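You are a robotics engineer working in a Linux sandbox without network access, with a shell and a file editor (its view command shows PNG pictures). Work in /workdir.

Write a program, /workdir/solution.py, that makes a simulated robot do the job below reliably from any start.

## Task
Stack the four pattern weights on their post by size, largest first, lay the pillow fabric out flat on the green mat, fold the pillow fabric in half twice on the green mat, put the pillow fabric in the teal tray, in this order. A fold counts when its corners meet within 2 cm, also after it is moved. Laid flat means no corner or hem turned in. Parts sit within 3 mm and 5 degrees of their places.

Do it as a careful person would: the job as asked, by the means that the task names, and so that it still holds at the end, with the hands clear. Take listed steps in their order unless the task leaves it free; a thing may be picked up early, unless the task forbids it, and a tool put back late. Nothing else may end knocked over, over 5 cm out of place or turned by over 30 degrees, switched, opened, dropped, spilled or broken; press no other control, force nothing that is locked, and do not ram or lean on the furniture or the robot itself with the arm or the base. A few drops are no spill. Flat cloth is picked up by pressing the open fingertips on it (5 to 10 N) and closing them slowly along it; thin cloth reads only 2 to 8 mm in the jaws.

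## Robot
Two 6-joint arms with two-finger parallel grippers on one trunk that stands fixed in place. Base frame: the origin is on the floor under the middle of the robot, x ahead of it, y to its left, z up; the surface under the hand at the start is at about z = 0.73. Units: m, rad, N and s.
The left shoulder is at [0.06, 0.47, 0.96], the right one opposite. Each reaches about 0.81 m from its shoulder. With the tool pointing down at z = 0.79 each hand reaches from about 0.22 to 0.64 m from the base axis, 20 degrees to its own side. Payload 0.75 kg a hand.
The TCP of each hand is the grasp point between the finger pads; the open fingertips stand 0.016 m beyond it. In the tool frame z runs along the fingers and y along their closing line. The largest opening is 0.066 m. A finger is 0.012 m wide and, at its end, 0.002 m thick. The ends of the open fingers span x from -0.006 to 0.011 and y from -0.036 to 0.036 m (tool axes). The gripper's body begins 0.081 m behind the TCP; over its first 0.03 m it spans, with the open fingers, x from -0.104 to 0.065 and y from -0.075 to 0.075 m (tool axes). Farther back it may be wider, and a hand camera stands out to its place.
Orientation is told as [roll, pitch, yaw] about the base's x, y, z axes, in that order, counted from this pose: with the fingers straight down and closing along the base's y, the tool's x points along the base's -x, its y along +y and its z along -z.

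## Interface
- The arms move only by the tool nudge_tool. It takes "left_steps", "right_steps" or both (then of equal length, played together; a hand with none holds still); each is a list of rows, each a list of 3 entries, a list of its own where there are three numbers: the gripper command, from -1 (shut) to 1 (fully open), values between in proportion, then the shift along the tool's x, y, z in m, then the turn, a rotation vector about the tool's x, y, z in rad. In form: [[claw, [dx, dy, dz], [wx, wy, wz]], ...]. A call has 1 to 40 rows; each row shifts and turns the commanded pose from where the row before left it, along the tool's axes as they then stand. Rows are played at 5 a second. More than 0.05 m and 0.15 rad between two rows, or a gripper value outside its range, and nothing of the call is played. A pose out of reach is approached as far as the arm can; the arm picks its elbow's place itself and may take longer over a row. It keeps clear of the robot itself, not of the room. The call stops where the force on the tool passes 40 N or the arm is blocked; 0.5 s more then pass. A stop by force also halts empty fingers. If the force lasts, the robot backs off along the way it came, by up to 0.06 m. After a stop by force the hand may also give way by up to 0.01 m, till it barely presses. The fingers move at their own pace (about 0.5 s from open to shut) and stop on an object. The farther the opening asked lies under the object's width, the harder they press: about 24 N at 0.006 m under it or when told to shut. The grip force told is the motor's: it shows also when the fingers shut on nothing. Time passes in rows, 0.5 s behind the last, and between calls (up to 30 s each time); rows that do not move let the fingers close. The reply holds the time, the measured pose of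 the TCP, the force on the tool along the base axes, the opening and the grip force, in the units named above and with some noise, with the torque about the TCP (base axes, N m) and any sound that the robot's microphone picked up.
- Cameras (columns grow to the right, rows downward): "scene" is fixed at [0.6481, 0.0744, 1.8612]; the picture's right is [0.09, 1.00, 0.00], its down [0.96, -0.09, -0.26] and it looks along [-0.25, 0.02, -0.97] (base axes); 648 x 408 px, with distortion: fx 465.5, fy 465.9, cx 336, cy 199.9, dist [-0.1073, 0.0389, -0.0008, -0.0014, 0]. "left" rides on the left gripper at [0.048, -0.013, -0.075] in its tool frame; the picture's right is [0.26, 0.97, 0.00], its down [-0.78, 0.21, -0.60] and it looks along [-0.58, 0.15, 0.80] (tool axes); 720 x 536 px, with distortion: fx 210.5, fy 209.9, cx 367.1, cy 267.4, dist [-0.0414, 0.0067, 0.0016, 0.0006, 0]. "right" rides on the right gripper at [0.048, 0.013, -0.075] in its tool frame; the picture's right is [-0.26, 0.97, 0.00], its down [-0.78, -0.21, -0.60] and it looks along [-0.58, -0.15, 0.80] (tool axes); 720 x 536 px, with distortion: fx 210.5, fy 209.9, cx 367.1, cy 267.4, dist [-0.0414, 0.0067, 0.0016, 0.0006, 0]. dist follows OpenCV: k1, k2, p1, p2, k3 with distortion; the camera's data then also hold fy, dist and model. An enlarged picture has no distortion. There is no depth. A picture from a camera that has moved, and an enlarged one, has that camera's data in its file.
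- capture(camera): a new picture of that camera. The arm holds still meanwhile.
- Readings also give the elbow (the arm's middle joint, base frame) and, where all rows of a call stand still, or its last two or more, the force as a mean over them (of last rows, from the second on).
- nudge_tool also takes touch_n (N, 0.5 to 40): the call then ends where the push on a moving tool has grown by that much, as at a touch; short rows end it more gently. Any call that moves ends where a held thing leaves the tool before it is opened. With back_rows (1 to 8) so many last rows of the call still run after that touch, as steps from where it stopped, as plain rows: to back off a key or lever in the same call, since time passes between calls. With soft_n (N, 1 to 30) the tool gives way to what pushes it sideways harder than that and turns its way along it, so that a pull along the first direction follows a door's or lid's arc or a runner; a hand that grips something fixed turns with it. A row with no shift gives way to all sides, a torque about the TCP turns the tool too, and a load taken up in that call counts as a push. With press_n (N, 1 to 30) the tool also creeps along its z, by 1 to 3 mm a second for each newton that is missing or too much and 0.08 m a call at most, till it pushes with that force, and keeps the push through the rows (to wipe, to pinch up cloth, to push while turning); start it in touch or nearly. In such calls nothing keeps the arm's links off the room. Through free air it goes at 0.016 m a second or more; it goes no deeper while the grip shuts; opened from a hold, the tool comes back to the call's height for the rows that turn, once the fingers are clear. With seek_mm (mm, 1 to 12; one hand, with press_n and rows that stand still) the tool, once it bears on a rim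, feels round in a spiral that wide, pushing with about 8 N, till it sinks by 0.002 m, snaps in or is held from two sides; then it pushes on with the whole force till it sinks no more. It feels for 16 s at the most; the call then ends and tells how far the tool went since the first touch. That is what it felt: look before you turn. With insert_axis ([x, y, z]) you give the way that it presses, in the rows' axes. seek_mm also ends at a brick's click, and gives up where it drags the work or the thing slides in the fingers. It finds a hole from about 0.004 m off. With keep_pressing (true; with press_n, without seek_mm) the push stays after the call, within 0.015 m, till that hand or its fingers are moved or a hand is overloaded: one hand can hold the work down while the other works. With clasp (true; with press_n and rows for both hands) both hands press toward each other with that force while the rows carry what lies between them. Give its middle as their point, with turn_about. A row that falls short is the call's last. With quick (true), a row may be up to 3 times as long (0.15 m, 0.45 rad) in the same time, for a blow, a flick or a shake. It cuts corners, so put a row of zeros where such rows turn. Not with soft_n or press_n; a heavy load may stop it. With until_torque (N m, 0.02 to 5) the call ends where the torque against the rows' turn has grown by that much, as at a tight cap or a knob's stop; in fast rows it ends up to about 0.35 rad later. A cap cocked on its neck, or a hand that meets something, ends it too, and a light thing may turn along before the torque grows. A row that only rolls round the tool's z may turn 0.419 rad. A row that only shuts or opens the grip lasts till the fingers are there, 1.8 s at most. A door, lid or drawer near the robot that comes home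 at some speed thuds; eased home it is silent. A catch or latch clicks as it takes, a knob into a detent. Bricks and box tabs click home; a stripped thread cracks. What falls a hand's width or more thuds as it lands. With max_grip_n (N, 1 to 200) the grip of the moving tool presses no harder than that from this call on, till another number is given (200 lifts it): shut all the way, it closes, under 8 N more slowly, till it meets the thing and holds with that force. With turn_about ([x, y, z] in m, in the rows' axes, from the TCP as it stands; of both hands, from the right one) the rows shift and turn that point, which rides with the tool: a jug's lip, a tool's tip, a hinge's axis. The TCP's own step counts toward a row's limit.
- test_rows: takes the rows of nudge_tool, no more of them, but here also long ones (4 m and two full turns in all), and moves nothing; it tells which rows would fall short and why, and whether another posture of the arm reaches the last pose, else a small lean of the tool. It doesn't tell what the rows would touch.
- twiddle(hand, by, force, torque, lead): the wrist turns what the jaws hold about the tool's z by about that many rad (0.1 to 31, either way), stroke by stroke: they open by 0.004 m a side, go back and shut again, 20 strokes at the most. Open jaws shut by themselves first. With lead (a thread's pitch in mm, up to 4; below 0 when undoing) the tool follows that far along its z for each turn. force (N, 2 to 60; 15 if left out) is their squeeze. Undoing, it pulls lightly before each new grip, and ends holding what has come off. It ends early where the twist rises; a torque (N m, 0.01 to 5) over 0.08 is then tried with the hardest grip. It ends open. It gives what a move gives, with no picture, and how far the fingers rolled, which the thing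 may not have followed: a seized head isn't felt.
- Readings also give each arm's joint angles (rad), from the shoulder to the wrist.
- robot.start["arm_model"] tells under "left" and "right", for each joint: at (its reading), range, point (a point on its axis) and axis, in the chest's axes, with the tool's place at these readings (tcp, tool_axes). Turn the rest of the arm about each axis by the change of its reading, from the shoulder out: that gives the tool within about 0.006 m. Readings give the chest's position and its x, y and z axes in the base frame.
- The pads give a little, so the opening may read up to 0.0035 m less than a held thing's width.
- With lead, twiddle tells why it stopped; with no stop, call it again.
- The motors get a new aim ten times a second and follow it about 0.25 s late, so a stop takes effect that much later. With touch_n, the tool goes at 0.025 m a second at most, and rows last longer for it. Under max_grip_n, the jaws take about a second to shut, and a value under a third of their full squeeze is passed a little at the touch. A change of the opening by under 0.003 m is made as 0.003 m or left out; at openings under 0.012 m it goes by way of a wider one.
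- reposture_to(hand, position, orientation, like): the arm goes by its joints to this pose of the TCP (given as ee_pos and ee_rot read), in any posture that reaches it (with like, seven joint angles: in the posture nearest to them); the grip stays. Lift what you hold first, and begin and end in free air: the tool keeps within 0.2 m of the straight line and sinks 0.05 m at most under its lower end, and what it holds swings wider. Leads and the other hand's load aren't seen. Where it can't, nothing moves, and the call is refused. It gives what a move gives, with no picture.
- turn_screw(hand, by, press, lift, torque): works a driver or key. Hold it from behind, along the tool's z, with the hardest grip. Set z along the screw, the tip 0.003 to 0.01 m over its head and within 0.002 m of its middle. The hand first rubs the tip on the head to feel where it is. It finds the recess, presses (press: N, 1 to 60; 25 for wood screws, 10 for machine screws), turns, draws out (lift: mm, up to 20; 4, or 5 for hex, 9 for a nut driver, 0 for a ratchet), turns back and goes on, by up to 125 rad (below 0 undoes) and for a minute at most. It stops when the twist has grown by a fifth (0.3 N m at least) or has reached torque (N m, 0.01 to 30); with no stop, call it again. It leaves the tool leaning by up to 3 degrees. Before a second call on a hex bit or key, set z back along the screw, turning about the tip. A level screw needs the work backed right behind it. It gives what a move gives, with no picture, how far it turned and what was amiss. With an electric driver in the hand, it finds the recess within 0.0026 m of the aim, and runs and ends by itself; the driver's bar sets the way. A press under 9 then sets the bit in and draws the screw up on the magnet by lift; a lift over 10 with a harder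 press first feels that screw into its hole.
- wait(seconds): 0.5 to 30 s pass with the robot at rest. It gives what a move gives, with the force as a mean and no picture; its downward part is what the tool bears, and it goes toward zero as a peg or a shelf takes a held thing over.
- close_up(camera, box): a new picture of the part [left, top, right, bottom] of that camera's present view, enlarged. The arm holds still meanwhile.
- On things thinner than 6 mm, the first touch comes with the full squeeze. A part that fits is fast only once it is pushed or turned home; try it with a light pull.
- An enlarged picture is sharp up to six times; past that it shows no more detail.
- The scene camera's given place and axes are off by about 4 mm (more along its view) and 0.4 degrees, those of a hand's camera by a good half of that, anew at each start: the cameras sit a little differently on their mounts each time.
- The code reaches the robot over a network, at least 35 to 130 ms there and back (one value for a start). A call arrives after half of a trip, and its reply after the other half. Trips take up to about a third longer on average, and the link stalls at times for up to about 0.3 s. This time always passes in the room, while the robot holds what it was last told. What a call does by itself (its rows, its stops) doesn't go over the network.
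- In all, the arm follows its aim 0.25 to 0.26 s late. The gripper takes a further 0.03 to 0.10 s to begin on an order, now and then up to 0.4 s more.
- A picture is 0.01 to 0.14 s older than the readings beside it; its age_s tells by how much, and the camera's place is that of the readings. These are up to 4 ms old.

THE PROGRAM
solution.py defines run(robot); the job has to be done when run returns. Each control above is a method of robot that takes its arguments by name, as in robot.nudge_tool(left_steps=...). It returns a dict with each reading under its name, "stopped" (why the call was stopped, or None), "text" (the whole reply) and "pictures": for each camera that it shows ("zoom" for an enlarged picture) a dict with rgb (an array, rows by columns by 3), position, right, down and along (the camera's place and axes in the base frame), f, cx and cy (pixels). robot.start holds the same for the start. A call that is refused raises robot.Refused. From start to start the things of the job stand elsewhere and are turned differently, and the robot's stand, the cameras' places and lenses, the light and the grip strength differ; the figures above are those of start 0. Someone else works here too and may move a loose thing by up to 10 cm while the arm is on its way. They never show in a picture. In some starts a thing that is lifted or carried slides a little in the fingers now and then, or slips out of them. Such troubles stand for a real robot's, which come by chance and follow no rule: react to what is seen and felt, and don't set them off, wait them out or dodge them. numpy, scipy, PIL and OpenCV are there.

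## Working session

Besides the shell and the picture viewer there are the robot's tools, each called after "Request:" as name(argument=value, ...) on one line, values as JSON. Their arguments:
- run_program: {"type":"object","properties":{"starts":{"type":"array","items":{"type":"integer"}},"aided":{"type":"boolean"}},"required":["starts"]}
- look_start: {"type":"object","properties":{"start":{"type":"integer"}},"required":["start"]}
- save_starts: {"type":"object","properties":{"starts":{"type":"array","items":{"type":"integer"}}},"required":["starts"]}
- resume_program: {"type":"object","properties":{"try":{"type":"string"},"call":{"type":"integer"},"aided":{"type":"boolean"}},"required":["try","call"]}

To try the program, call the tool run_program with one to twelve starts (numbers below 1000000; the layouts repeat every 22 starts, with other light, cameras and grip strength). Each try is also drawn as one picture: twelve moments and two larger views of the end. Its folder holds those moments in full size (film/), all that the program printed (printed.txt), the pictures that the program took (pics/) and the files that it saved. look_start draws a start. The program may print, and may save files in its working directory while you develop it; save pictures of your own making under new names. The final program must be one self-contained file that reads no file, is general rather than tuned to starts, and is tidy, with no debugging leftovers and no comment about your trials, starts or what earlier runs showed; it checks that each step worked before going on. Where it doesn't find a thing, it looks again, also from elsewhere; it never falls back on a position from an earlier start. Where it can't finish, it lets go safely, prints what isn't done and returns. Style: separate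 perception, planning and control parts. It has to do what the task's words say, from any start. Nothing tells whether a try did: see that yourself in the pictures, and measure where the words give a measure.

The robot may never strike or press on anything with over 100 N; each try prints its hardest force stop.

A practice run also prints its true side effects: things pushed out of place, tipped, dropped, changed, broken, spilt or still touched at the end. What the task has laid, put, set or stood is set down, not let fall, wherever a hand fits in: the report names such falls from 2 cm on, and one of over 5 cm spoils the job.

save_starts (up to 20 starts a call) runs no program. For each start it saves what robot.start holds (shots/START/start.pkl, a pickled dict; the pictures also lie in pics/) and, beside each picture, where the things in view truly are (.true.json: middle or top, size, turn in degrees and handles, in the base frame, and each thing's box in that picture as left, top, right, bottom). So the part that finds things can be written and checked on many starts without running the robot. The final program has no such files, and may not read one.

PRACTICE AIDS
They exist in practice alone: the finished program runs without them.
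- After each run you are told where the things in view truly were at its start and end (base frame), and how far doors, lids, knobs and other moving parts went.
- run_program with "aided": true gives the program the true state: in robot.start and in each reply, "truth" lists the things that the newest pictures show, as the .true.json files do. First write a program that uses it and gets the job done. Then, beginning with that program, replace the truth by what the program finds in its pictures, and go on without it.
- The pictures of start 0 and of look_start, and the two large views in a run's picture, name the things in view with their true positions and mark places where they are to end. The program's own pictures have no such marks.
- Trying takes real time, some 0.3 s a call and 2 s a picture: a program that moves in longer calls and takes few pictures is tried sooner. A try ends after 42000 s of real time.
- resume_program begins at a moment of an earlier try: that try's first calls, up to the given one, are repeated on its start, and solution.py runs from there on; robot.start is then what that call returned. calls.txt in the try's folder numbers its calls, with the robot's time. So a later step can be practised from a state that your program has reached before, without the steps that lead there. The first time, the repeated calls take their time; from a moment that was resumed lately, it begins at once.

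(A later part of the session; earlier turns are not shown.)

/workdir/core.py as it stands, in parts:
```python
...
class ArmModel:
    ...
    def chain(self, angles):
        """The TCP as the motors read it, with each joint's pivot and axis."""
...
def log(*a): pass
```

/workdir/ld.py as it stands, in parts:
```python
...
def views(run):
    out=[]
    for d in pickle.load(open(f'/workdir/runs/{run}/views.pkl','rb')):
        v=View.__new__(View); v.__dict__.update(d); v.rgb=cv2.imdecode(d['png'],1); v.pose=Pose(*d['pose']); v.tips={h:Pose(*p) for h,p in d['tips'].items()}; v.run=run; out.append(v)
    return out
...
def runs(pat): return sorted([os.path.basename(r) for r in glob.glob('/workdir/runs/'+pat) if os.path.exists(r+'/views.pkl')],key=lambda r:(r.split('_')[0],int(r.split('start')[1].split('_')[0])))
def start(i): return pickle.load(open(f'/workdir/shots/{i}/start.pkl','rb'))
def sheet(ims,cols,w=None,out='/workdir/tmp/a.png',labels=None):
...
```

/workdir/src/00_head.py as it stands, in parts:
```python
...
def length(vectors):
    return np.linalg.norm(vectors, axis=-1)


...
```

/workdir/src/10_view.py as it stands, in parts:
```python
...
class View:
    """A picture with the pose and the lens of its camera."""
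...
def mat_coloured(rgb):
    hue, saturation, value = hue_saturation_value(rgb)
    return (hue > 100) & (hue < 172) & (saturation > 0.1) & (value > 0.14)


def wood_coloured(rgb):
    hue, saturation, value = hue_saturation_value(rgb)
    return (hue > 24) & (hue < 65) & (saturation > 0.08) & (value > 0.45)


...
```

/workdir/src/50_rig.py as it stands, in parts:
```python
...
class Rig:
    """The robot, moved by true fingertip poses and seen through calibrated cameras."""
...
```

```bash
cd /workdir; cat src/30_arm.py src/50_rig.py src/60_calib.py
```

```text
# ======================================================================== planning

class ArmModel:
    """One arm's kinematics, both as its motors read and as it truly stands."""

    JOINTS = [0, 1, 3, 4, 5, 6]
    # Expected size of each error: joint zeros, sag per lever, base shift and turn, camera shift and turn.
    ERROR_SIZES = np.repeat([0.015, 0.05, 0.02, 0.01, 0.015, 0.002, 0.003], [3, 3, 6, 3, 3, 3, 3])

    def __init__(self, told, chest):
        self.zero = np.array(told["at"])[self.JOINTS]
        self.limits = np.array(told["range"])[self.JOINTS].T + [[0.025], [-0.025]]
        self.pivots = chest.point + np.array(told["point"])[self.JOINTS] @ chest.axes.T
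        self.spindles = unit(np.array(told["axis"])[self.JOINTS] @ chest.axes.T)
        self.tool = Pose(chest.point + chest.axes @ told["tcp"],
                         turn(turn_vector(chest.axes @ np.array(told["tool_axes"]).T)))
        self.shoulder = self.pivots[1]
        self.errors = np.zeros(len(self.ERROR_SIZES))
        self.mount = None
        self.sightings = []

    def chain(self, angles):
        """The TCP as the motors read it, with each joint's pivot and axis."""
        axes, shift, pivots, spindles = np.eye(3), np.zeros(3), [], []
        for pivot, spindle, angle in zip(self.pivots, self.spindles, angles - self.zero):
            pivots.append(axes @ pivot + shift)
            spindles.append(axes @ spindle)
            axes = axes @ turn(spindle * angle)
            shift = pivots[-1] - axes @ pivot
        return Pose(axes @ self.tool.point + shift, axes @ self.tool.axes), np.array(pivots), np.array(spindles)

    def read_pose(self, angles):
        return self.chain(angles)[0]

    def tip_pose(self, angles, errors=None):
        """The true pose of the point between the fingertips."""
        errors = self.errors if errors is None else errors
        tool, pivots, spindles = self.chain(angles)
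        arms = (tool.point + pivots[4]) / 2 - pivots
        levers = spindles[:, 1] * arms[:, 0] - spindles[:, 0] * arms[:, 1]
        tool = self.read_pose(angles + errors[:6] + errors[6:12] * levers)
        base = turn(errors[15:18])
        tip = tool.point + tool.axes @ FINGERTIP
        return Pose(self.shoulder + errors[12:15] + base @ (tip - self.shoulder), base @ tool.axes)

    def camera_pose(self, angles, errors=None):
        errors = self.errors if errors is None else errors
        tip = self.tip_pose(angles, errors)
        return Pose(tip.point + tip.axes @ (self.mount.point + errors[18:21]),
                    tip.axes @ turn(errors[21:]) @ self.mount.axes)

    def calibrate(self, angles, camera):
        """Add one true pose of the hand's camera, and fit the errors to all poses so far."""
        self.sightings.append((angles, camera))

        def misfit(scaled):
            parts = [scaled]
            for posture, seen in self.sightings:
                model = self.camera_pose(posture, scaled * self.ERROR_SIZES)
                miss = np.r_[(model.point - seen.point) / 3e-4, turn_vector(model.axes @ seen.axes.T) / 1e-3]
                parts.append(miss / (1 + miss @ miss / 25) ** 0.25)
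            return np.concatenate(parts)

        fit = least_squares(misfit, self.errors / self.ERROR_SIZES, method="lm", ftol=1e-4)
        self.errors = fit.x * self.ERROR_SIZES

    def solve(self, goal, seed, forward=None, ease=0.004):
        """Joint angles near the seed that bring the fingertips to a pose, and how far they miss it.

        The ease trades a little of the hand's lean for a quiet forearm where the wrist is straight."""
        forward = forward or self.tip_pose
        angles = np.array(seed, float)
        weights = np.repeat([1.0, 0.1], 3)
        roll = ease * np.eye(6)[3]
        for _ in range(40):
            pose = forward(angles)
            miss = weights * np.r_[goal.point - pose.point, turn_vector(goal.axes @ pose.axes.T)]
            _, pivots, spindles = self.chain(angles)
            slopes = np.vstack([weights[:, None] * np.c_[np.cross(spindles, pose.point - pivots), spindles].T, roll])
            step = np.linalg.solve(slopes.T @ slopes + 1e-5 * np.eye(6), slopes.T @ np.r_[miss, -roll @ angles])
            moved = np.clip(angles + step * min(1, 0.4 / max(np.abs(step).max(), 1e-9)), *self.limits)
            if np.abs(moved - angles).max() < 1e-4:
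                break
            angles = moved
        return angles, float(length(miss))

    def outward(self, place):
        return unit(np.asarray(place)[:2] - self.shoulder[:2])


def hand_axes(facing, lean=0.0, toward=None):
    """Tool axes for a hand that points down, its camera looking along `facing` and its jaws across
    that; the fingers then lean by an angle toward `toward` (by default, the way that it faces)."""
    toward = facing if toward is None else toward
    return turn(-lean * np.r_[leftward(unit(toward)), 0]) @ turn(bearing(facing) * UP) @ TOOL_DOWN


# ========================================================================= control

class Rig:
    """The robot, moved by true fingertip poses and seen through calibrated cameras."""

    ROWS_A_SECOND = 5
    ROWS_A_CALL = 40
    # Friction leaves each joint about this far behind its command (rad), and weight this far beyond.
    LAG = np.array([0.003, 0.010, 0.008, 0.002, 0.003, 0.004])
    DROOP = np.array([0.0, 0.010, 0.008, 0.0, 0.0, 0.0])

    def __init__(self, robot):
        self.robot = robot
        self.reading = start = robot.start
        chest = Pose(np.array(start["chest position"]), np.array(start["chest axes"]).T)
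        self.arms = {hand: ArmModel(start["arm_model"][hand], chest) for hand in HANDS}
        self.scene = View(start["pictures"]["scene"])
        self.command = {hand: self.read_pose(hand) for hand in HANDS}
        self.aim = {hand: self.angles(hand) for hand in HANDS}
        self.lead = {hand: np.zeros(6) for hand in HANDS}
        self.jaws = {hand: FULL_OPENING for hand in HANDS}
        self.adrift = set(HANDS)
        for hand, arm in self.arms.items():
            tool, camera = self.read_pose(hand), View(start["pictures"][hand]).pose
            arm.mount = Pose((camera.point - tool.point) @ tool.axes - FINGERTIP, tool.axes.T @ camera.axes)

    # ---- readings

    def read_pose(self, hand):
        axes = Rotation.from_euler("xyz", self.reading[hand + "_ee_rot"]).as_matrix() @ TOOL_DOWN
        return Pose(np.array(self.reading[hand + "_ee_pos"]), axes)

    def angles(self, hand):
        """The joint angles, refined by the pose reading, which has more digits."""
        arm = self.arms[hand]
        told = np.array(self.reading[hand + "_joint angles"])[arm.JOINTS]
        refined, miss = arm.solve(self.read_pose(hand), told, arm.read_pose, ease=0.0)
        return refined if miss < 3e-4 else told

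    def tip(self, hand):
        return self.arms[hand].tip_pose(self.angles(hand))

    def goal(self, hand):
        """The fingertip pose last asked for."""
        return self.arms[hand].tip_pose(self.aim[hand])

    def opening(self, hand):
        return self.reading[hand + "_opening"]

    # ---- cameras

    def hand_view(self, hand):
        view = View(self.robot.capture(camera=hand)["pictures"][hand])
        view.pose = self.arms[hand].camera_pose(self.angles(hand))
        return view

    def scene_view(self, around=None):
        """A picture of the whole scene, or an enlarged one of the part around some points."""
        if around is None:
            view = View(self.robot.capture(camera="scene")["pictures"]["scene"])
        else:
            view = View(self.robot.close_up(camera="scene", box=self.scene.box_around(around))["pictures"]["zoom"])
        view.pose = self.scene.pose
        return view

    # ---- motion

    def move(self, paths, speed=0.2, jaws=None, rest=0):
        """Lead the fingertips of one or both hands through poses, in step; False if stopped on the way."""
        paths = {hand: [path] if isinstance(path, Pose) else list(path) for hand, path in paths.items()}
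        tracks = {hand: [self.aim[hand]] for hand in paths}
        for goals in zip(*paths.values()):
            legs = {hand: (self.arms[hand].tip_pose(tracks[hand][-1]), goal) for hand, goal in zip(paths, goals)}
            count = max(max(length(end.point - begin.point) * self.ROWS_A_SECOND / speed,
                            length(turn_vector(begin.axes.T @ end.axes)) / 0.125, 1) for begin, end in legs.values())
            count = int(np.ceil(count - 0.05))
            for (hand, leg), step in product(legs.items(), range(1, count + 1)):
                tracks[hand].append(self.arms[hand].solve(blend(*leg, step / count), tracks[hand][-1])[0])
        return self.follow({hand: track[1:] + track[-1:] * rest for hand, track in tracks.items()}, jaws)

    def set_jaws(self, jaws, rows=1, rest=0):
        """Open or shut the jaws, evenly over some rows, with the arms still."""
        return self.play({hand: [self.command[hand]] * (rows + rest) for hand in jaws}, jaws, rows)

    def follow(self, tracks, jaws=None):
        """Play joint tracks, commanding each joint ahead of its aim by what friction holds it back."""
        for hand in sorted(self.adrift.intersection(tracks)):
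            self.anchor(hand)
        commands = {hand: [] for hand in tracks}
        for hand, track in tracks.items():
            for angles in track:
                self.lead[hand] = np.clip(self.lead[hand] + 3 * (angles - self.aim[hand]), -self.LAG, self.LAG)
                self.aim[hand] = angles
                commands[hand].append(self.arms[hand].read_pose(angles + self.lead[hand] - self.DROOP))
        return self.play(commands, jaws or {})

    def anchor(self, hand):
        """Rows are relative to a command that is unknown at first and after a stop: set it outright."""
        pose = self.arms[hand].read_pose(self.aim[hand] - self.DROOP)
        if pose.point[2] > TABLE_Z + 0.1:
            orientation = Rotation.from_matrix(pose.axes @ TOOL_DOWN).as_euler("xyz")
            self.reading = self.robot.reposture_to(hand=hand, position=pose.point.tolist(),
                                                   orientation=orientation.tolist(),
                                                   like=self.reading[hand + "_joint angles"])
            self.command[hand] = pose
            self.adrift.discard(hand)

    def play(self, commands, jaws, jaw_rows=None):
        """Turn commanded TCP poses into rows and send them."""
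        rows = {hand: [] for hand in commands}
        total = len(next(iter(commands.values())))
        for index in range(total):
            legs = {hand: (self.command[hand], poses[index]) for hand, poses in commands.items()}
            parts = 1 + int(max(max(length(end.point - begin.point) / 0.0495,
                                    length(turn_vector(begin.axes.T @ end.axes)) / 0.149)
                                for begin, end in legs.values()))
            for (hand, leg), part in product(legs.items(), range(1, parts + 1)):
                last, pose = self.command[hand], blend(*leg, part / parts)
                width = np.interp(index + 1, [0, jaw_rows or total], [self.jaws[hand], jaws.get(hand, self.jaws[hand])])
                rows[hand].append([float(np.clip(2 * width / FULL_OPENING - 1, -1, 1)),
                                   ((pose.point - last.point) @ last.axes).round(7).tolist(),
                                   turn_vector(last.axes.T @ pose.axes).round(7).tolist()])
                self.command[hand] = pose
        self.jaws.update(jaws)
        for first in range(0, len(next(iter(rows.values()))), self.ROWS_A_CALL):
            self.reading = self.robot.nudge_tool(
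                **{hand + "_steps": steps[first:first + self.ROWS_A_CALL] for hand, steps in rows.items()})
            if self.reading["stopped"]:
                for hand in rows:
                    self.command[hand], self.aim[hand] = self.read_pose(hand), self.angles(hand)
                self.adrift.update(rows)
                return False
        return True


# ============================================================================= job

def park(rig, hands=HANDS):
    """Take the hands up and to the sides, out of the scene camera's view of the table."""
    paths = {}
    for hand in hands:
        arm, now = rig.arms[hand], rig.goal(hand)
        facing = heading(-SIDE[hand] * 0.9)
        end = Pose(above(arm.shoulder[:2] + 0.27 * facing, 0.27), hand_axes(facing))
        halfway = blend(now, end, 0.3)
        paths[hand] = [Pose(np.r_[halfway.point[:2], max(halfway.point[2], TABLE_Z + 0.18)], halfway.axes), end]
    rig.move(paths, speed=0.23)


def calibrate(rig):
    """Find the mat, and correct the scene camera and both arms against its grid."""
    park(rig)
    where(rig)  #dev
    mat = find_mat(rig.scene_view())
    if mat is None:
        raise StepFailed("the green mat is not to be seen")
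    for _ in range(3):
        pose = camera_pose_on_mat(rig.scene_view(above(mat.corners)), mat)
        if pose is not None:
            log('scene', mat, pose.point - rig.scene.pose.point, np.degrees(turn_vector(pose.axes @ rig.scene.pose.axes.T)))  #dev
            rig.scene.pose = pose
            break
    # Forward and sideways place, height, the hand's turn away from the arm's line, and its lean.
    stations = [(0.42, 0.16, 0.26, 0.2, 0.2), (0.35, 0.13, 0.06, 0.7, 0.0), (0.45, 0.13, 0.05, 1.3, 0.3),
                (0.55, 0.15, 0.10, 0.6, 0.6), (0.58, 0.24, 0.13, -0.3, 0.25), (0.50, 0.34, 0.14, -1.1, 0.0),
                (0.36, 0.34, 0.13, -1.0, 0.0), (0.33, 0.20, 0.10, -0.4, 0.3), (0.44, 0.16, 0.05, -0.9, 0.5),
                (0.36, 0.16, 0.14, 0.0, 0.1)]
    for x, y, height, twist, lean in stations:
        goals = {}
        for hand, arm in rig.arms.items():
            place = np.array([x, SIDE[hand] * y])
            outward = arm.outward(place)
            facing = heading(bearing(outward) + SIDE[hand] * twist)
            goals[hand] = Pose(above(place, height), hand_axes(facing, lean, outward))
        rig.move(goals, rest=1)
        for h in HANDS: log('lag', h, 1000 * (rig.angles(h) - rig.aim[h]), 1000 * rig.lead[h], rig.aim[h])  #dev
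        for hand, arm in rig.arms.items():
            view = rig.hand_view(hand)
            pose = camera_pose_on_mat(view, mat, far_off=not arm.sightings)
            log(hand, pose and ((1000 * (pose.point - view.pose.point)).round(1), np.degrees(turn_vector(pose.axes @ view.pose.axes.T)).round(2)))  #dev
            if pose is not None:
                arm.calibrate(rig.angles(hand), pose)
    if min(len(arm.sightings) for arm in rig.arms.values()) < 4:
        raise StepFailed("the hands' cameras cannot make out the mat's grid")
    KEEP['mat'] = tuple(mat)  #dev
    return mat
```

```bash
cd /workdir; cat mk.py dev.py ld.py ed.py e4.py; ls runs
```

```text
#!/usr/bin/env python3
"""mk.py [experiment.py [run call]] : build solution.py"""
import sys, glob, pickle, base64, zlib, re
src=''.join(open(f).read() for f in sorted(glob.glob('/workdir/src/*.py')))
open('/workdir/core.py','w').write(src+'\ndef log(*a): pass\n')
if len(sys.argv)==1:
    out=''.join(l for l in src.splitlines(True) if not l.rstrip().endswith('#dev')).rstrip()+'\n'
else:
    out=src.replace('def run(robot)','def real_run(robot)')+open('/workdir/dev.py').read()+''.join(open(f).read() for f in sys.argv[1].split(','))
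    if len(sys.argv)>2:
        d=pickle.load(open(f'/workdir/runs/{sys.argv[2]}/state.pkl','rb')); n=int(sys.argv[3])
        d['state']=d.pop('states')[n]; d['n']=n
        out+='\nSTATE=%r\n'%base64.b64encode(zlib.compress(pickle.dumps(d)))
open('/workdir/solution.py','w').write(out); compile(out,'solution.py','exec')


# ---------------------------------------------------------------- development hooks
import pickle, time, base64, zlib, traceback
np.set_printoptions(precision=4, suppress=True, linewidth=220)
_LOG = open('log.txt', 'w'); _VIEWS = []; _T0 = time.time()
def log(*a): print(f'[{Spy.n} {Spy.t:.0f}s {time.time()-_T0:.0f}r]', *a, file=_LOG, flush=True)
class Spy:
    n = 0; t = 0.; truth = {}; rig = None; states = {}
    def __init__(s, robot): s._r = robot; s.start = robot.start; s.Refused = robot.Refused; Spy.truth = {t['name']: t for t in robot.start.get('truth', [])}
    def __getattr__(s, name):
        def call(**kw):
            Spy.n += 1
            r = getattr(s._r, name)(**kw); Spy.t = r.get('t', Spy.t)
            Spy.truth.update({t['name']: t for t in r.get('truth', [])})
            extra = [l for l in r['text'].split('\n') if not l.startswith(('t:', 'left_', 'right_', 'chest', 'left joints', 'right joints', 'taken')) and 'of its own' not in l]
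            if extra: log('   >>', name, extra)
            if Spy.rig is not None:
                d = {k: v for k, v in Spy.rig.__dict__.items() if k in ('command', 'aim', 'lead', 'jaws', 'reading', 'adrift')}
                if 't' in r: d['reading'] = r
                d['reading'] = {k: v for k, v in d['reading'].items() if k not in ('pictures', 'truth', 'text', 'arm_model')}
                d['command'] = {h: tuple(p) for h, p in d['command'].items()}
                Spy.states[Spy.n] = pickle.dumps(d)
            return r
        return call
def _spy_view(name):
    plain = getattr(Rig, name)
    def f(self, *a, **k):
        v = plain(self, *a, **k)
        _VIEWS.append(dict(n=Spy.n, kind=name, hand=a[0] if a and isinstance(a[0], str) else None, pose=tuple(v.pose), focal=v.focal, centre=v.centre, distortion=v.distortion,
                           png=cv2.imencode('.png', v.rgb)[1], tips={h: tuple(self.tip(h)) for h in HANDS}, opening={h: self.opening(h) for h in HANDS}, truth=dict(Spy.truth)))
        return v
    setattr(Rig, name, f)
_spy_view('hand_view'); _spy_view('scene_view')
_plain_init = Rig.__init__
def _init(self, robot): _plain_init(self, robot); Spy.rig = self
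Rig.__init__ = _init
def where(rig, *hands):
    for h in hands or HANDS:
        t, g = rig.tip(h), rig.goal(h)
        log('  ', h, t.point, 'err', (1000 * (t.point - g.point)).round(1), np.degrees(turn_vector(t.axes @ g.axes.T)).round(1), 'F', rig.reading[h + '_wrist_force'], 'o', rig.opening(h), 'q', rig.angles(h).round(2))
def fab():
    f = Spy.truth.get('pillow fabric')
    if f: log('   fabric', f['own_corners'], 'open', f['lies_open'], 'top', f['top_z'], {k: v for k, v in f.items() if k not in ('name', 'corners', 'own_corners', 'lies_open', 'top_z', 'centre')}); return np.array(f['own_corners'])
KEEP = {}
def restore(robot):
    d = pickle.loads(zlib.decompress(base64.b64decode(STATE)))
    real = robot.start; robot.start = d['start']
    for p in robot.start['pictures'].values(): p['rgb'] = np.zeros(p['rgb'], np.uint8)
    rig = Rig(robot); rig.__dict__.update(pickle.loads(d['state'])); rig.command = {h: Pose(*p) for h, p in rig.command.items()}
    for h in HANDS: rig.arms[h].errors = d['errors'][h]
    rig.scene.pose = Pose(*d['scene']); Spy.n = d['n']; KEEP.update(d['keep'])
    return rig, Rectangle(*KEEP['mat'])
def run(robot):
    spy = Spy(robot)
    try: main(spy)
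    except BaseException: log(traceback.format_exc()); print(traceback.format_exc()[-600:])
    rig = Spy.rig; st = dict(spy.start); st['pictures'] = {c: {**p, 'rgb': p['rgb'].shape} for c, p in st['pictures'].items()}
    pickle.dump(dict(start=st, states=Spy.states, errors={h: rig.arms[h].errors for h in HANDS}, scene=tuple(rig.scene.pose), keep=KEEP), open('state.pkl', 'wb'))
    pickle.dump(_VIEWS, open('views.pkl', 'wb')); log('end')
import os; os.environ['OMP_NUM_THREADS']='1'
import pickle, glob, json, sys, time
from core import *
from PIL import Image
np.set_printoptions(precision=4,suppress=True,linewidth=220)
def views(run):
    out=[]
    for d in pickle.load(open(f'/workdir/runs/{run}/views.pkl','rb')):
        v=View.__new__(View); v.__dict__.update(d); v.rgb=cv2.imdecode(d['png'],1); v.pose=Pose(*d['pose']); v.tips={h:Pose(*p) for h,p in d['tips'].items()}; v.run=run; out.append(v)
    return out
def state(run): return pickle.load(open(f'/workdir/runs/{run}/state.pkl','rb'))
def runs(pat): return sorted([os.path.basename(r) for r in glob.glob('/workdir/runs/'+pat) if os.path.exists(r+'/views.pkl')],key=lambda r:(r.split('_')[0],int(r.split('start')[1].split('_')[0])))
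def start(i): return pickle.load(open(f'/workdir/shots/{i}/start.pkl','rb'))
def sheet(ims,cols,w=None,out='/workdir/tmp/a.png',labels=None):
    ims=[np.uint8(i*255) if i.dtype==bool else i for i in ims]
    ims=[np.ascontiguousarray(np.dstack([i]*3) if i.ndim==2 else i) for i in ims]
    if w: ims=[cv2.resize(i,(w,int(i.shape[0]*w/i.shape[1])),interpolation=cv2.INTER_AREA if w<i.shape[1] else cv2.INTER_CUBIC) for i in ims]
    H=max(i.shape[0] for i in ims); W=max(i.shape[1] for i in ims); M=np.zeros((H*((len(ims)+cols-1)//cols),W*cols,3),np.uint8)
    for k,i in enumerate(ims):
        i=i.copy()
        if labels:
            for c,t in (((0,0,0),3),((255,255,0),1)): cv2.putText(i,str(labels[k]),(3,14),0,0.45,c,t,cv2.LINE_AA)
        M[H*(k//cols):H*(k//cols)+i.shape[0],W*(k%cols):W*(k%cols)+i.shape[1]]=i
    Image.fromarray(M).save(out)
def sub(path,*pairs):
    path='/workdir/'+path; s=open(path).read()
    for a,b in zip(pairs[::2],pairs[1::2]):
        assert s.count(a)==1,(path,s.count(a),a); s=s.replace(a,b)
    open(path,'w').write(s)
def redef(path,name,new=''):
    """replace a top-level def/class (or a method, when name starts with 4 spaces)"""
    import re
    path='/workdir/'+path; s=open(path).read(); ind=name[:len(name)-len(name.lstrip())]; name=name.strip()
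    m=re.search(rf'^{ind}(def|class) {name}\b.*?(?=^ {{0,{len(ind)}}}\S|\Z)',s,re.S|re.M); assert m,name
    new=new.strip('\n'); tail=m.group(0)[len(m.group(0).rstrip('\n')):]
    open(path,'w').write(s[:m.start()]+(new+tail if new else '')+s[m.end():])
def best_lean(arm,p,lo=0.0,facing=None):
    o=arm.outward(p)
    for lean in np.arange(lo,1.5,0.05):
        A=hand_axes(o if facing is None else facing,lean,o)
        if length(p-0.2155*A[:,2]-arm.shoulder)<0.575: break
    return Pose(np.array(p),A)
def main(robot):
    rig=Rig(robot); mat=calibrate(rig)
    park(rig); rig.scene_view()
    off=np.r_[mat.middle-Spy.truth['green mat']['top'][:2],0]; KEEP['off']=off
    var={465:0,328:1,323:2,335:3,377:4,316:5}[int(rig.scene.focal[0])]
    C=fab()+off; arm=rig.arms['left']; k=2 if var<4 else 1
    d=unit((C.mean(0)-C[k])[:2]); g=C[k][:2]+0.025*d; o=arm.outward(g)
    f=d if var%2==0 else leftward(d)*np.sign(leftward(d)@o)
    A=hand_axes(f,0.05,o)
    rig.move({'left':Pose(above(g,0.11),A)},jaws={'left':0.03}); rig.hand_view('left')
    rig.move({'left':Pose(above(g,-0.004),A)},speed=0.1); where(rig,'left'); rig.hand_view('left')
    rig.set_jaws({'left':0},rows=3); where(rig,'left')
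    P0,P1=(np.array([0.60,0.15]),np.array([0.30,-0.15])) if var in(0,1,4) else (np.array([0.36,-0.10]),np.array([0.64,0.17]))
    rig.move({'left':[best_lean(arm,above(g+0.04*d,0.15)),best_lean(arm,above(g+0.03*d,0.56),0.9),best_lean(arm,above(P0,0.54),0.9)]},speed=0.24,rest=2); where(rig,'left')
    wide=above(mat._replace(size=mat.size+0.16).corners)
    rig.scene_view(wide); fab()
    rig.move({'left':[best_lean(arm,above(P0+(P1-P0)*s,z),l) for s,z,l in ((0,0.45,0.8),(0.4,0.27,0.6),(0.85,0.08,0.5),(1,0.01,0.5))]},speed=0.2); where(rig,'left')
    rig.hand_view('left'); rig.set_jaws({'left':0.04}); rig.hand_view('left')
    park(rig,['left']); rig.scene_view(wide); fab()
003_start0
004_start0
005_start1
005_start2
005_start4
006_start0
006_start10
006_start18
006_start19
006_start3
006_start8
007_start0
007_start1
007_start2
007_start3
007_start4
007_start5
```

View /workdir/start0/pics/000_scene.png

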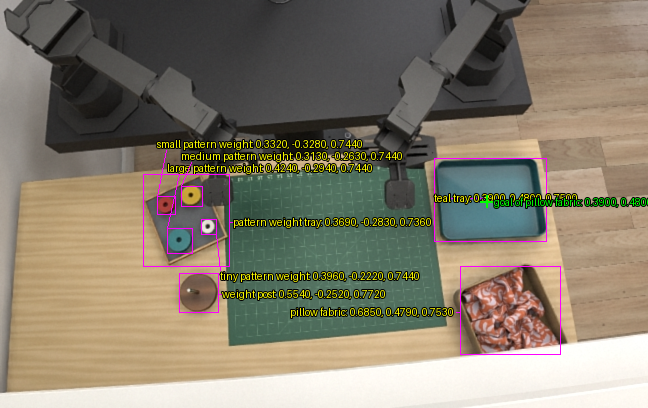

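```bash
cd /workdir; cat > tmp/v.py <<'E'
import sys; sys.path.insert(0,'/workdir')
from ld import *
V=views('006_start0')
ims=[v.rgb for v in V if v.n>=35]; labs=[v.n for v in V if v.n>=35]
sheet(ims,4,480,labels=labs)
print(json.dumps(V[-1].truth,indent=0)[:3000].replace('\n',' '))
E
python3 tmp/v.py
```

```text
{ "weight post": { "name": "weight post", "centre": [ 0.554, -0.252, 0.772 ], "size": [ 0.09, 0.09, 0.084 ], "yaw": 93.0, "tilt": 0, "foot_top_z": [ 0.73, 0.814 ] }, "large pattern weight": { "name": "large pattern weight", "centre": [ 0.424, -0.294, 0.744 ], "size": [ 0.058, 0.058, 0.014 ], "yaw": -69.0, "tilt": 0, "foot_top_z": [ 0.737, 0.751 ] }, "medium pattern weight": { "name": "medium pattern weight", "centre": [ 0.313, -0.263, 0.744 ], "size": [ 0.05, 0.05, 0.014 ], "yaw": -69.0, "tilt": 0, "foot_top_z": [ 0.737, 0.751 ] }, "small pattern weight": { "name": "small pattern weight", "centre": [ 0.332, -0.328, 0.744 ], "size": [ 0.042, 0.042, 0.014 ], "yaw": -79.0, "tilt": 0, "foot_top_z": [ 0.737, 0.751 ] }, "tiny pattern weight": { "name": "tiny pattern weight", "centre": [ 0.396, -0.222, 0.744 ], "size": [ 0.034, 0.034, 0.014 ], "yaw": -69.0, "tilt": 0, "foot_top_z": [ 0.737, 0.751 ] }, "pillow fabric": { "name": "pillow fabric", "centre": [ 0.685, 0.479, 0.753 ], "corners": [ [ 0.573, 0.54, 0.739 ], [ 0.615, 0.371, 0.739 ], [ 0.809, 0.431, 0.747 ], [ 0.764, 0.585, 0.762 ] ], "top_z": 0.794, "own_corners": [ [ 0.739, 0.59, 0.745 ], [ 0.573, 0.54, 0.739 ], [ 0.615, 0.371, 0.739 ], [ 0.809, 0.431, 0.747 ] ], "lies_open": 0.27 }, "green mat": { "name": "green mat", "top": [ 0.475, 0.075, 0.73 ], "size": [ 0.52, 0.42 ], "yaw": 90.0 }, "fabric tray": { "name": "fabric tray", "top": [ 0.39, 0.48, 0.734 ], "size": [ 0.254, 0.194 ], "yaw": -93.0 }, "pattern weight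 tray": { "name": "pattern weight tray", "centre": [ 0.369, -0.283, 0.736 ], "size": [ 0.16, 0.18, 0.012 ], "yaw": -69.0, "tilt": 0, "foot_top_z": [ 0.73, 0.742 ] }, "teal tray": { "name": "teal tray", "centre": [ 0.39, 0.48, 0.75 ], "size": [ 0.26, 0.2, 0.04 ], "yaw": -93.0, "tilt": 0, "foot_top_z": [ 0.73, 0.77 ] }, "remnant basket": { "name": "remnant basket", "centre": [ 0.687, 0.476, 0.76 ], "size": [ 0.2, 0.22, 0.06 ], "yaw": -74.0, "tilt": 0, "foot_top_z": [ 0.73, 0.79 ] } }
```

View /workdir/tmp/a.png

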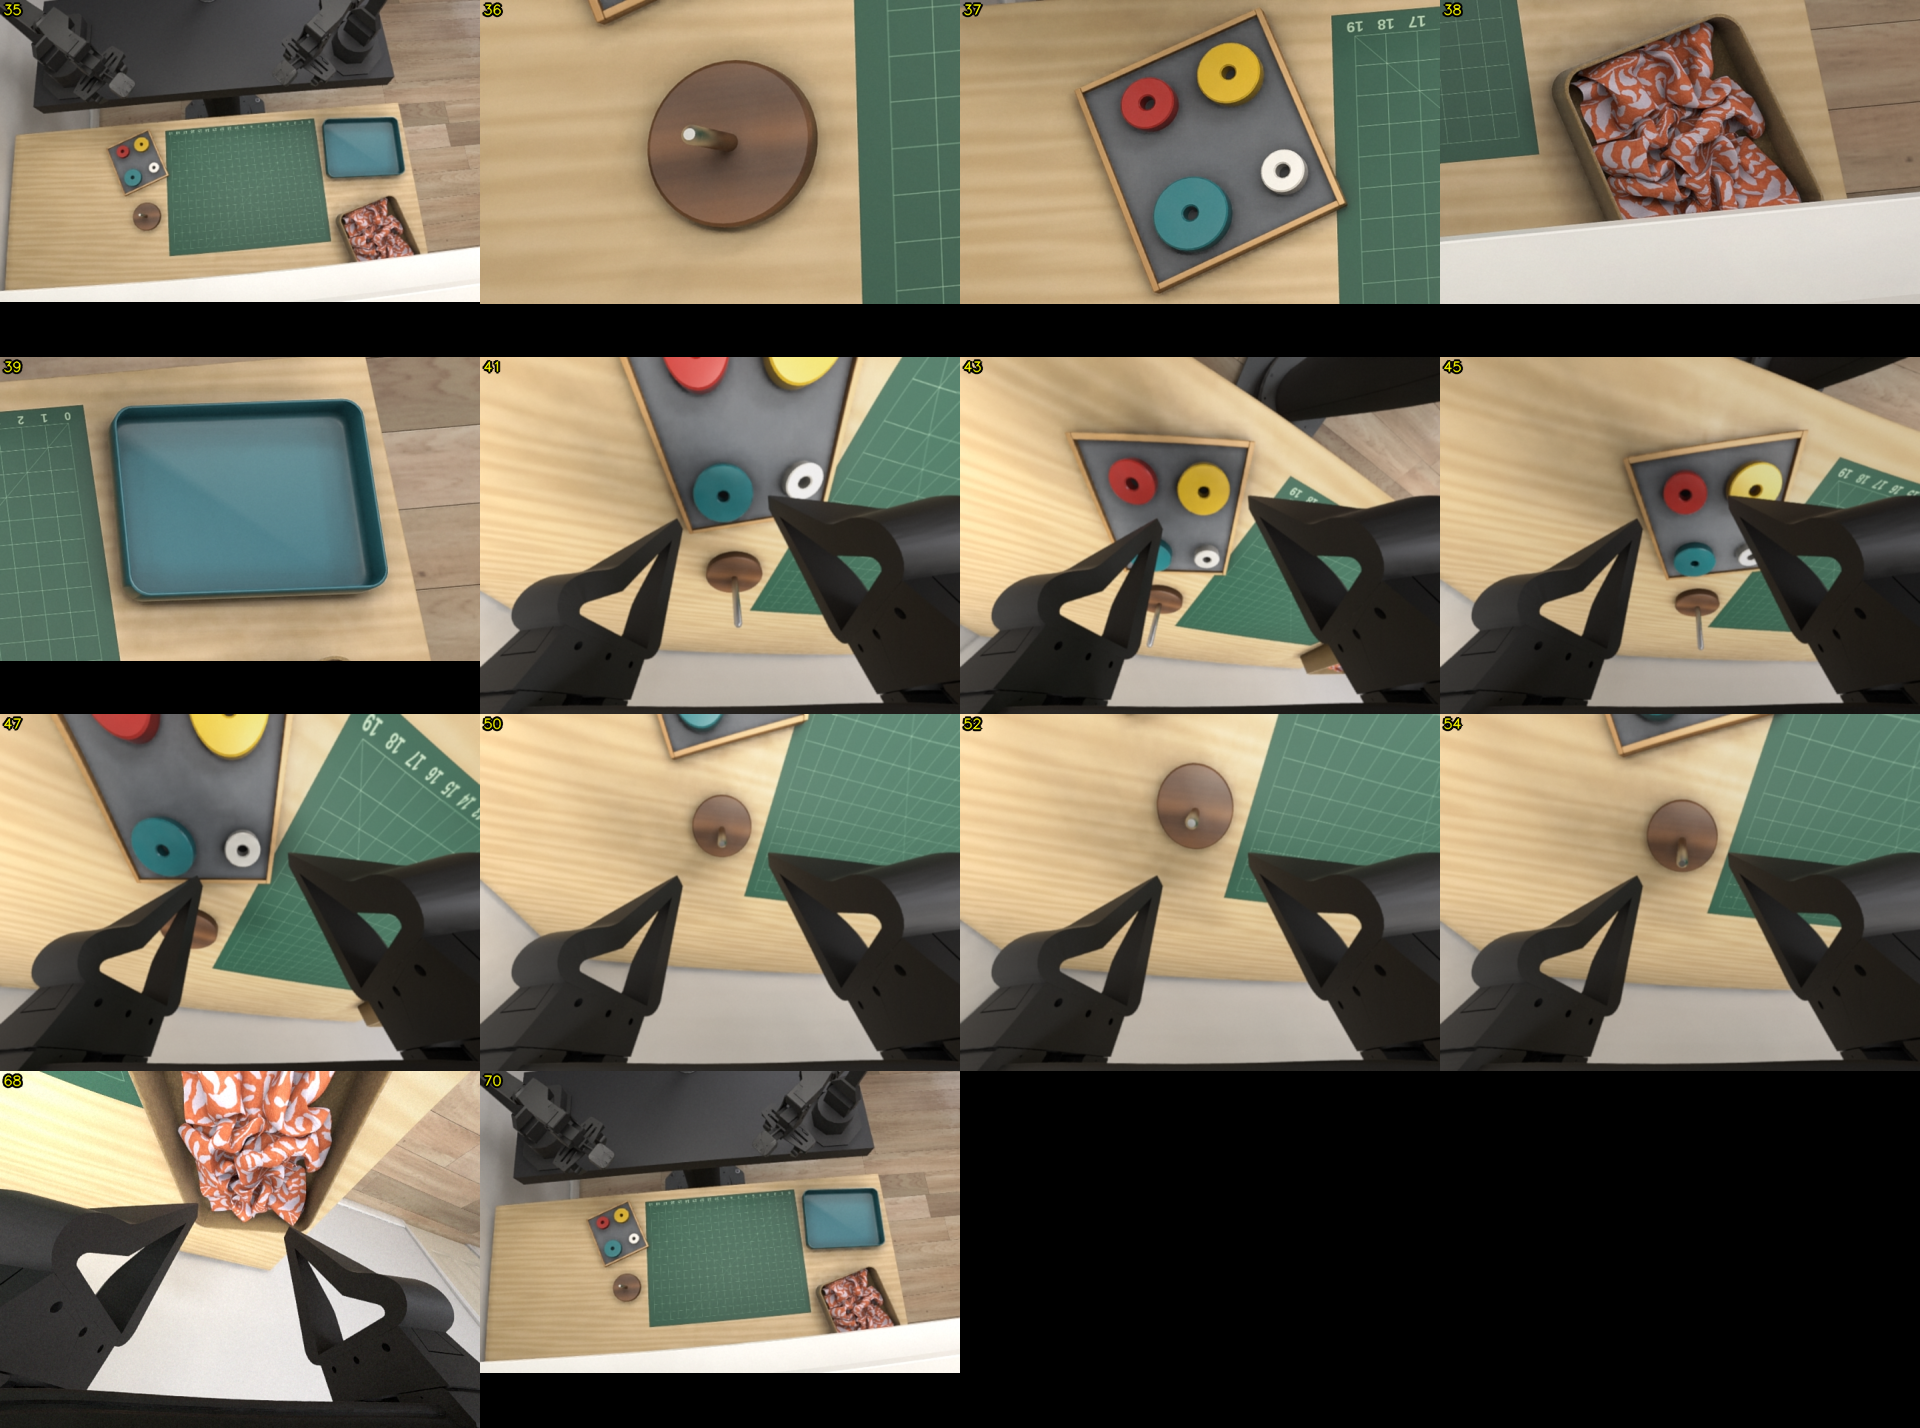

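```bash
cd /workdir; cat > tmp/v.py <<'E'
import sys; sys.path.insert(0,'/workdir')
from ld import *
class R: pass
for i in (0,1,2):
    r=R(); r.start=start(i); rig=Rig(r); a=rig.arms['left']
    print(a.limits, a.shoulder, rig.arms['right'].shoulder)
print(a.pivots,a.spindles,a.zero,a.tool)
for e in np.arange(0.3,1.3,0.1):
    q=a.zero.copy(); q[2]=e; print(round(e,2), length(a.chain(q)[1][4]-a.shoulder))
for i in range(22):
    T={t['name']:t for t in json.load(open(glob.glob(f'/workdir/shots/{i}/pics/*scene.true.json')[0]))} if 0 else None
    s=start(i); f=glob.glob(f'/workdir/shots/{i}/pics/*scene*true.json')[0]; T=json.load(open(f)); T=T if isinstance(T,list) else list(T.values())[0]
    T={t['name']:t for t in T}
    g=lambda n,k:(T[n][k][:2] if n in T else None)
    print(i,int(s['pictures']['scene']['f']),np.round(s['pictures']['scene']['position'],2),'mat',g('green mat','top'),'tray',g('teal tray','centre'),'basket',g('remnant basket','centre'),'post',g('weight post','centre'),'wt',g('pattern weight tray','centre'))
E
python3 tmp/v.py
```

```text
[[-3.0293 -1.7901  0.0599 -3.0293 -1.8076 -3.0293]
 [ 3.0293  1.1967  3.0817  3.0293  2.1741  3.0293]] [0.0598 0.47   0.9599] [ 0.0598 -0.47    0.9599]
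[[-3.0293 -1.7901  0.0599 -3.0293 -1.8076 -3.0293]
 [ 3.0293  1.1967  3.0817  3.0293  2.1741  3.0293]] [0.0599 0.4701 0.96  ] [ 0.0603 -0.4699  0.96  ]
[[-3.0293 -1.7901  0.0599 -3.0293 -1.8076 -3.0293]
 [ 3.0293  1.1967  3.0817  3.0293  2.1741  3.0293]] [0.06   0.47   0.9601] [ 0.06   -0.47    0.9601]
[[0.06   0.47   0.9121]
 [0.06   0.47   0.9601]
 [0.1766 0.304  1.189 ]
 [0.2912 0.141  1.1718]
 [0.3484 0.0595 1.1631]
 [0.3473 0.0611 1.0584]] [[ 0.      0.     -1.    ]
 [ 0.8182  0.5749  0.    ]
 [ 0.8182  0.5749  0.    ]
 [-0.5727  0.8152  0.0862]
 [ 0.8182  0.5749 -0.0001]
 [ 0.011  -0.0154  0.9998]] [0.9584 0.5292 1.1278 0.0002 1.5034 0.9528] Pose(point=array([0.3463, 0.0625, 0.9634]), axes=array([[-0.9999,  0.0049, -0.0102],
       [ 0.0047,  0.9999,  0.0154],
       [ 0.0102,  0.0153, -0.9998]]))
0.3 0.6049750005795679
0.4 0.6026414107238048
0.5 0.5988016776932792
0.6 0.5934654016621254
0.7 0.586645924613349
0.8 0.5783602971103347
0.9 0.5686292358443789
1.0 0.5574770720746818
1.1 0.5449316911042673
1.2 0.5310244629636239Traceback (most recent call last):
  File "/workdir/tmp/v.py", line 13, in <module>
    T={t['name']:t for t in T}
                            ^
TypeError: 'float' object is not iterable
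```

```bash
cd /workdir; head -c 400 shots/0/pics/*scene*true.json; cat >> ld.py <<'E'
def truth(i):
    T=json.load(open(glob.glob(f'/workdir/shots/{i}/pics/*scene*true.json')[0])); T=[v for v in T.values() if isinstance(v,list)][0]
    return {t['name']:t for t in T}
def rig0(i):
    class R: pass
    r=R(); r.start=start(i); return Rig(r)
E
cat > tmp/v.py <<'E'
import sys; sys.path.insert(0,'/workdir')
from ld import *
for i in range(22):
    s=start(i); T=truth(i)
    g=lambda n,k:(T[n][k][:2] if n in T else None)
    print(i,int(s['pictures']['scene']['f']),np.round(s['pictures']['scene']['position'],2),'mat',g('green mat','top'),'tray',g('teal tray','centre'),'basket',g('remnant basket','centre'),T['remnant basket']['yaw'],'post',g('weight post','centre'),'wt',g('pattern weight tray','centre'))
E
python3 tmp/v.py
```

```text
{"time_s": 0.0, "things": [{"name": "weight post", "centre": [0.554, -0.252, 0.772], "size": [0.09, 0.09, 0.084], "yaw": 93.0, "tilt": 0, "foot_top_z": [0.73, 0.814], "box": [179, 273, 218, 312]}, {"name": "large pattern weight", "centre": [0.424, -0.294, 0.744], "size": [0.058, 0.058, 0.014], "yaw": -69.0, "tilt": 0, "foot_top_z": [0.737, 0.751], "box": [167, 228, 192, 253]}, {"name": "medium patTraceback (most recent call last):
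  File "/workdir/tmp/v.py", line 6, in <module>
    print(i,int(s['pictures']['scene']['f']),np.round(s['pictures']['scene']['position'],2),'mat',g('green mat','top'),'tray',g('teal tray','centre'),'basket',g('remnant basket','centre'),T['remnant basket']['yaw'],'post',g('weight post','centre'),'wt',g('pattern weight tray','centre'))
                                                                                                                                                                                            ~^^^^^^^^^^^^^^^^^^
KeyError: 'remnant basket'
```

```bash
cd /workdir; sed -i "s/,T\['remnant basket'\]\['yaw'\]//; s/g('remnant basket','centre')/g('pillow fabric','centre')/" tmp/v.py; python3 tmp/v.py
```

```text
0 465 [0.65 0.07 1.86] mat [0.475, 0.075] tray [0.39, 0.48] basket [0.685, 0.479] post [0.554, -0.252] wt [0.369, -0.283]
1 328 [0.66 0.29 1.8 ] mat [0.475, -0.025] tray [0.37, 0.328] basket [0.647, 0.384] post [0.565, -0.33] wt [0.362, -0.383]
2 323 [ 0.62 -0.23  1.84] mat [0.475, -0.025] tray [0.383, 0.321] basket [0.696, 0.342] post [0.533, -0.404] wt [0.356, -0.415]
3 335 [ 0.54 -0.28  1.8 ] mat [0.475, 0.075] tray [0.384, 0.413] basket [0.679, 0.483] post [0.569, -0.28] wt [0.399, -0.301]
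4 377 [ 0.65 -0.09  1.86] mat [0.475, -0.025] tray [0.368, 0.356] basket [0.63, 0.399] post [0.562, -0.352] wt [0.38, -0.39]
5 316 [ 0.44 -0.07  1.9 ] mat [0.475, 0.025] tray None basket [0.681, 0.433] post [0.574, -0.277] wt [0.377, -0.354]
6 358 [ 0.63 -0.12  1.89] mat [0.475, -0.025] tray [0.366, 0.381] basket [0.656, 0.328] post [0.544, -0.309] wt [0.371, -0.409]
7 452 [ 0.32 -0.21  2.23] mat [0.475, -0.025] tray [0.394, 0.366] basket [0.65, 0.318] post [0.573, -0.366] wt [0.358, -0.414]
8 301 [0.35 0.31 1.85] mat [0.475, -0.025] tray None basket [0.647, 0.311] post [0.56, -0.364] wt [0.375, -0.401]
9 287 [ 0.6  -0.24  1.87] mat [0.475, -0.025] tray None basket [0.633, 0.353] post [0.588, -0.411] wt [0.37, -0.387]
10 336 [ 0.27 -0.21  1.84] mat [0.525, 0.025] tray [0.407, 0.382] basket [0.664, 0.413] post [0.583, -0.274] wt [0.417, -0.363]
11 358 [ 0.57 -0.13  1.87] mat [0.475, -0.025] tray [0.379, 0.34] basket [0.659, 0.388] post [0.55, -0.311] wt [0.338, -0.413]
12 420 [0.53 0.07 1.91] mat [0.525, 0.025] tray [0.406, 0.435] basket [0.657, 0.45] post [0.611, -0.281] wt [0.427, -0.339]
13 373 [ 0.56 -0.12  1.88] mat [0.475, -0.025] tray [0.357, 0.369] basket [0.607, 0.377] post [0.573, -0.384] wt [0.358, -0.41]
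14 321 [ 0.5  -0.37  1.83] mat [0.475, -0.025] tray [0.37, 0.39] basket [0.627, 0.394] post [0.538, -0.327] wt [0.343, -0.401]
15 294 [ 0.45 -0.13  1.89] mat [0.475, 0.025] tray None basket [0.671, 0.464] post [0.581, -0.327] wt [0.365, -0.345]
16 409 [ 0.57 -0.13  1.87] mat [0.475, -0.025] tray [0.37, 0.356] basket [0.684, 0.364] post [0.544, -0.306] wt [0.369, -0.407]
17 330 [ 0.65 -0.21  1.84] mat [0.475, -0.025] tray [0.365, 0.376] basket [0.654, 0.332] post [0.508, -0.39] wt [0.346, -0.401]
18 454 [ 0.42 -0.48  2.15] mat [0.475, -0.025] tray None basket [0.634, 0.409] post [0.583, -0.378] wt [0.407, -0.383]
19 510 [ 0.64 -0.21  2.2 ] mat [0.475, -0.025] tray [0.358, 0.355] basket [0.664, 0.326] post [0.54, -0.35] wt [0.351, -0.394]
20 494 [ 0.6  -0.24  2.22] mat [0.475, -0.025] tray [0.377, 0.359] basket [0.628, 0.343] post [0.549, -0.414] wt [0.343, -0.409]
21 323 [0.62 0.41 1.84] mat [0.475, 0.075] tray None basket [0.693, 0.452] post [0.556, -0.243] wt [0.359, -0.299]
```

```bash
cd /workdir; cat > tmp/v.py <<'E'
import sys; sys.path.insert(0,'/workdir')
from ld import *
def mag(rgb):
    l=np.log(cv2.GaussianBlur(np.float32(rgb),(0,0),1.0)+12); return l[...,0]+l[...,2]-2*l[...,1], l[...,0]-l[...,2]
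ims=[];labs=[]
for r in runs('006*'):
    for v in views(r):
        if v.n in(38,68):
            m,w=mag(v.rgb); ims+=[v.rgb,np.uint8(np.clip(128+m*300,0,255))]; labs+=[r,v.n]
for r in runs('007*')[:6]:
    V=views(r)
    for v in V[-2:]:
            m,w=mag(v.rgb); ims+=[v.rgb,np.uint8(np.clip(128+m*300,0,255))]; labs+=[r,v.n]
sheet(ims,8,250,labels=labs)
for i in range(22):
    s=start(i); T=truth(i); v=View(s['pictures']['scene']); m,w=mag(v.rgb); c=np.array(T['green mat']['top'][:2])
    out=[]
    for cam in ('scene','left','right'):
        v=View(s['pictures'][cam]); m,w=mag(v.rgb); a=mat_coloured(v.rgb); b=wood_coloured(v.rgb)&(v.rgb.max(2)<250)
        out+=[np.median(m[a]),np.median(m[b]),np.median(w[b])]
    print(i,np.round(out,2))
E
python3 tmp/v.py
```

```text
0 [-0.43 -0.09  0.35 -0.55 -0.03  0.27 -0.52 -0.03  0.29]
1 [-0.48 -0.11  0.26 -0.53 -0.05  0.21 -0.5  -0.04  0.12]
2 [-0.44 -0.07  0.31 -0.54 -0.05  0.3  -0.56 -0.16  0.34]
3 [-0.42 -0.03  0.32 -0.55 -0.04  0.3  -0.51 -0.1   0.35]
4 [-0.41 -0.01  0.3  -0.56 -0.02  0.24 -0.51 -0.02  0.25]
5 [-0.42 -0.04  0.34 -0.56 -0.04  0.32 -0.53 -0.13  0.36]
6 [-0.39 -0.01  0.21 -0.56 -0.05  0.22 -0.49 -0.07  0.24]
7 [-0.41 -0.03  0.33 -0.5   0.    0.26 -0.48 -0.1   0.26]
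8 [-0.42 -0.04  0.48 -0.51 -0.05  0.29 -0.47 -0.06  0.41]
9 [-0.46 -0.07  0.33 -0.57 -0.04  0.22 -0.53 -0.05  0.23]
10 [-0.5  -0.05  0.29 -0.6  -0.05  0.27 -0.53 -0.04  0.25]
11 [-0.39 -0.08  0.35 -0.49  0.03  0.39 -0.52 -0.01  0.15]
12 [-0.4  -0.07  0.4  -0.55 -0.05  0.29 -0.54 -0.04  0.23]
13 [-0.42 -0.03  0.33 -0.57 -0.09  0.28 -0.5  -0.05  0.3 ]
14 [-0.42 -0.1   0.34 -0.54 -0.09  0.26 -0.49 -0.12  0.32]
15 [-0.45 -0.06  0.3  -0.55 -0.04  0.21 -0.5  -0.13  0.33]
16 [-0.45 -0.12  0.33 -0.56 -0.06  0.27 -0.54 -0.14  0.26]
17 [-0.4  -0.    0.33 -0.55 -0.01  0.33 -0.48 -0.02  0.27]
18 [-0.45 -0.09  0.3  -0.55 -0.06  0.26 -0.51 -0.03  0.25]
19 [-0.4  -0.02  0.33 -0.57 -0.08  0.28 -0.54 -0.05  0.16]
20 [-0.4  -0.06  0.33 -0.53 -0.01  0.26 -0.49 -0.14  0.24]
21 [-0.43 -0.01  0.39 -0.5  -0.01  0.27 -0.49 -0.01  0.17]
```

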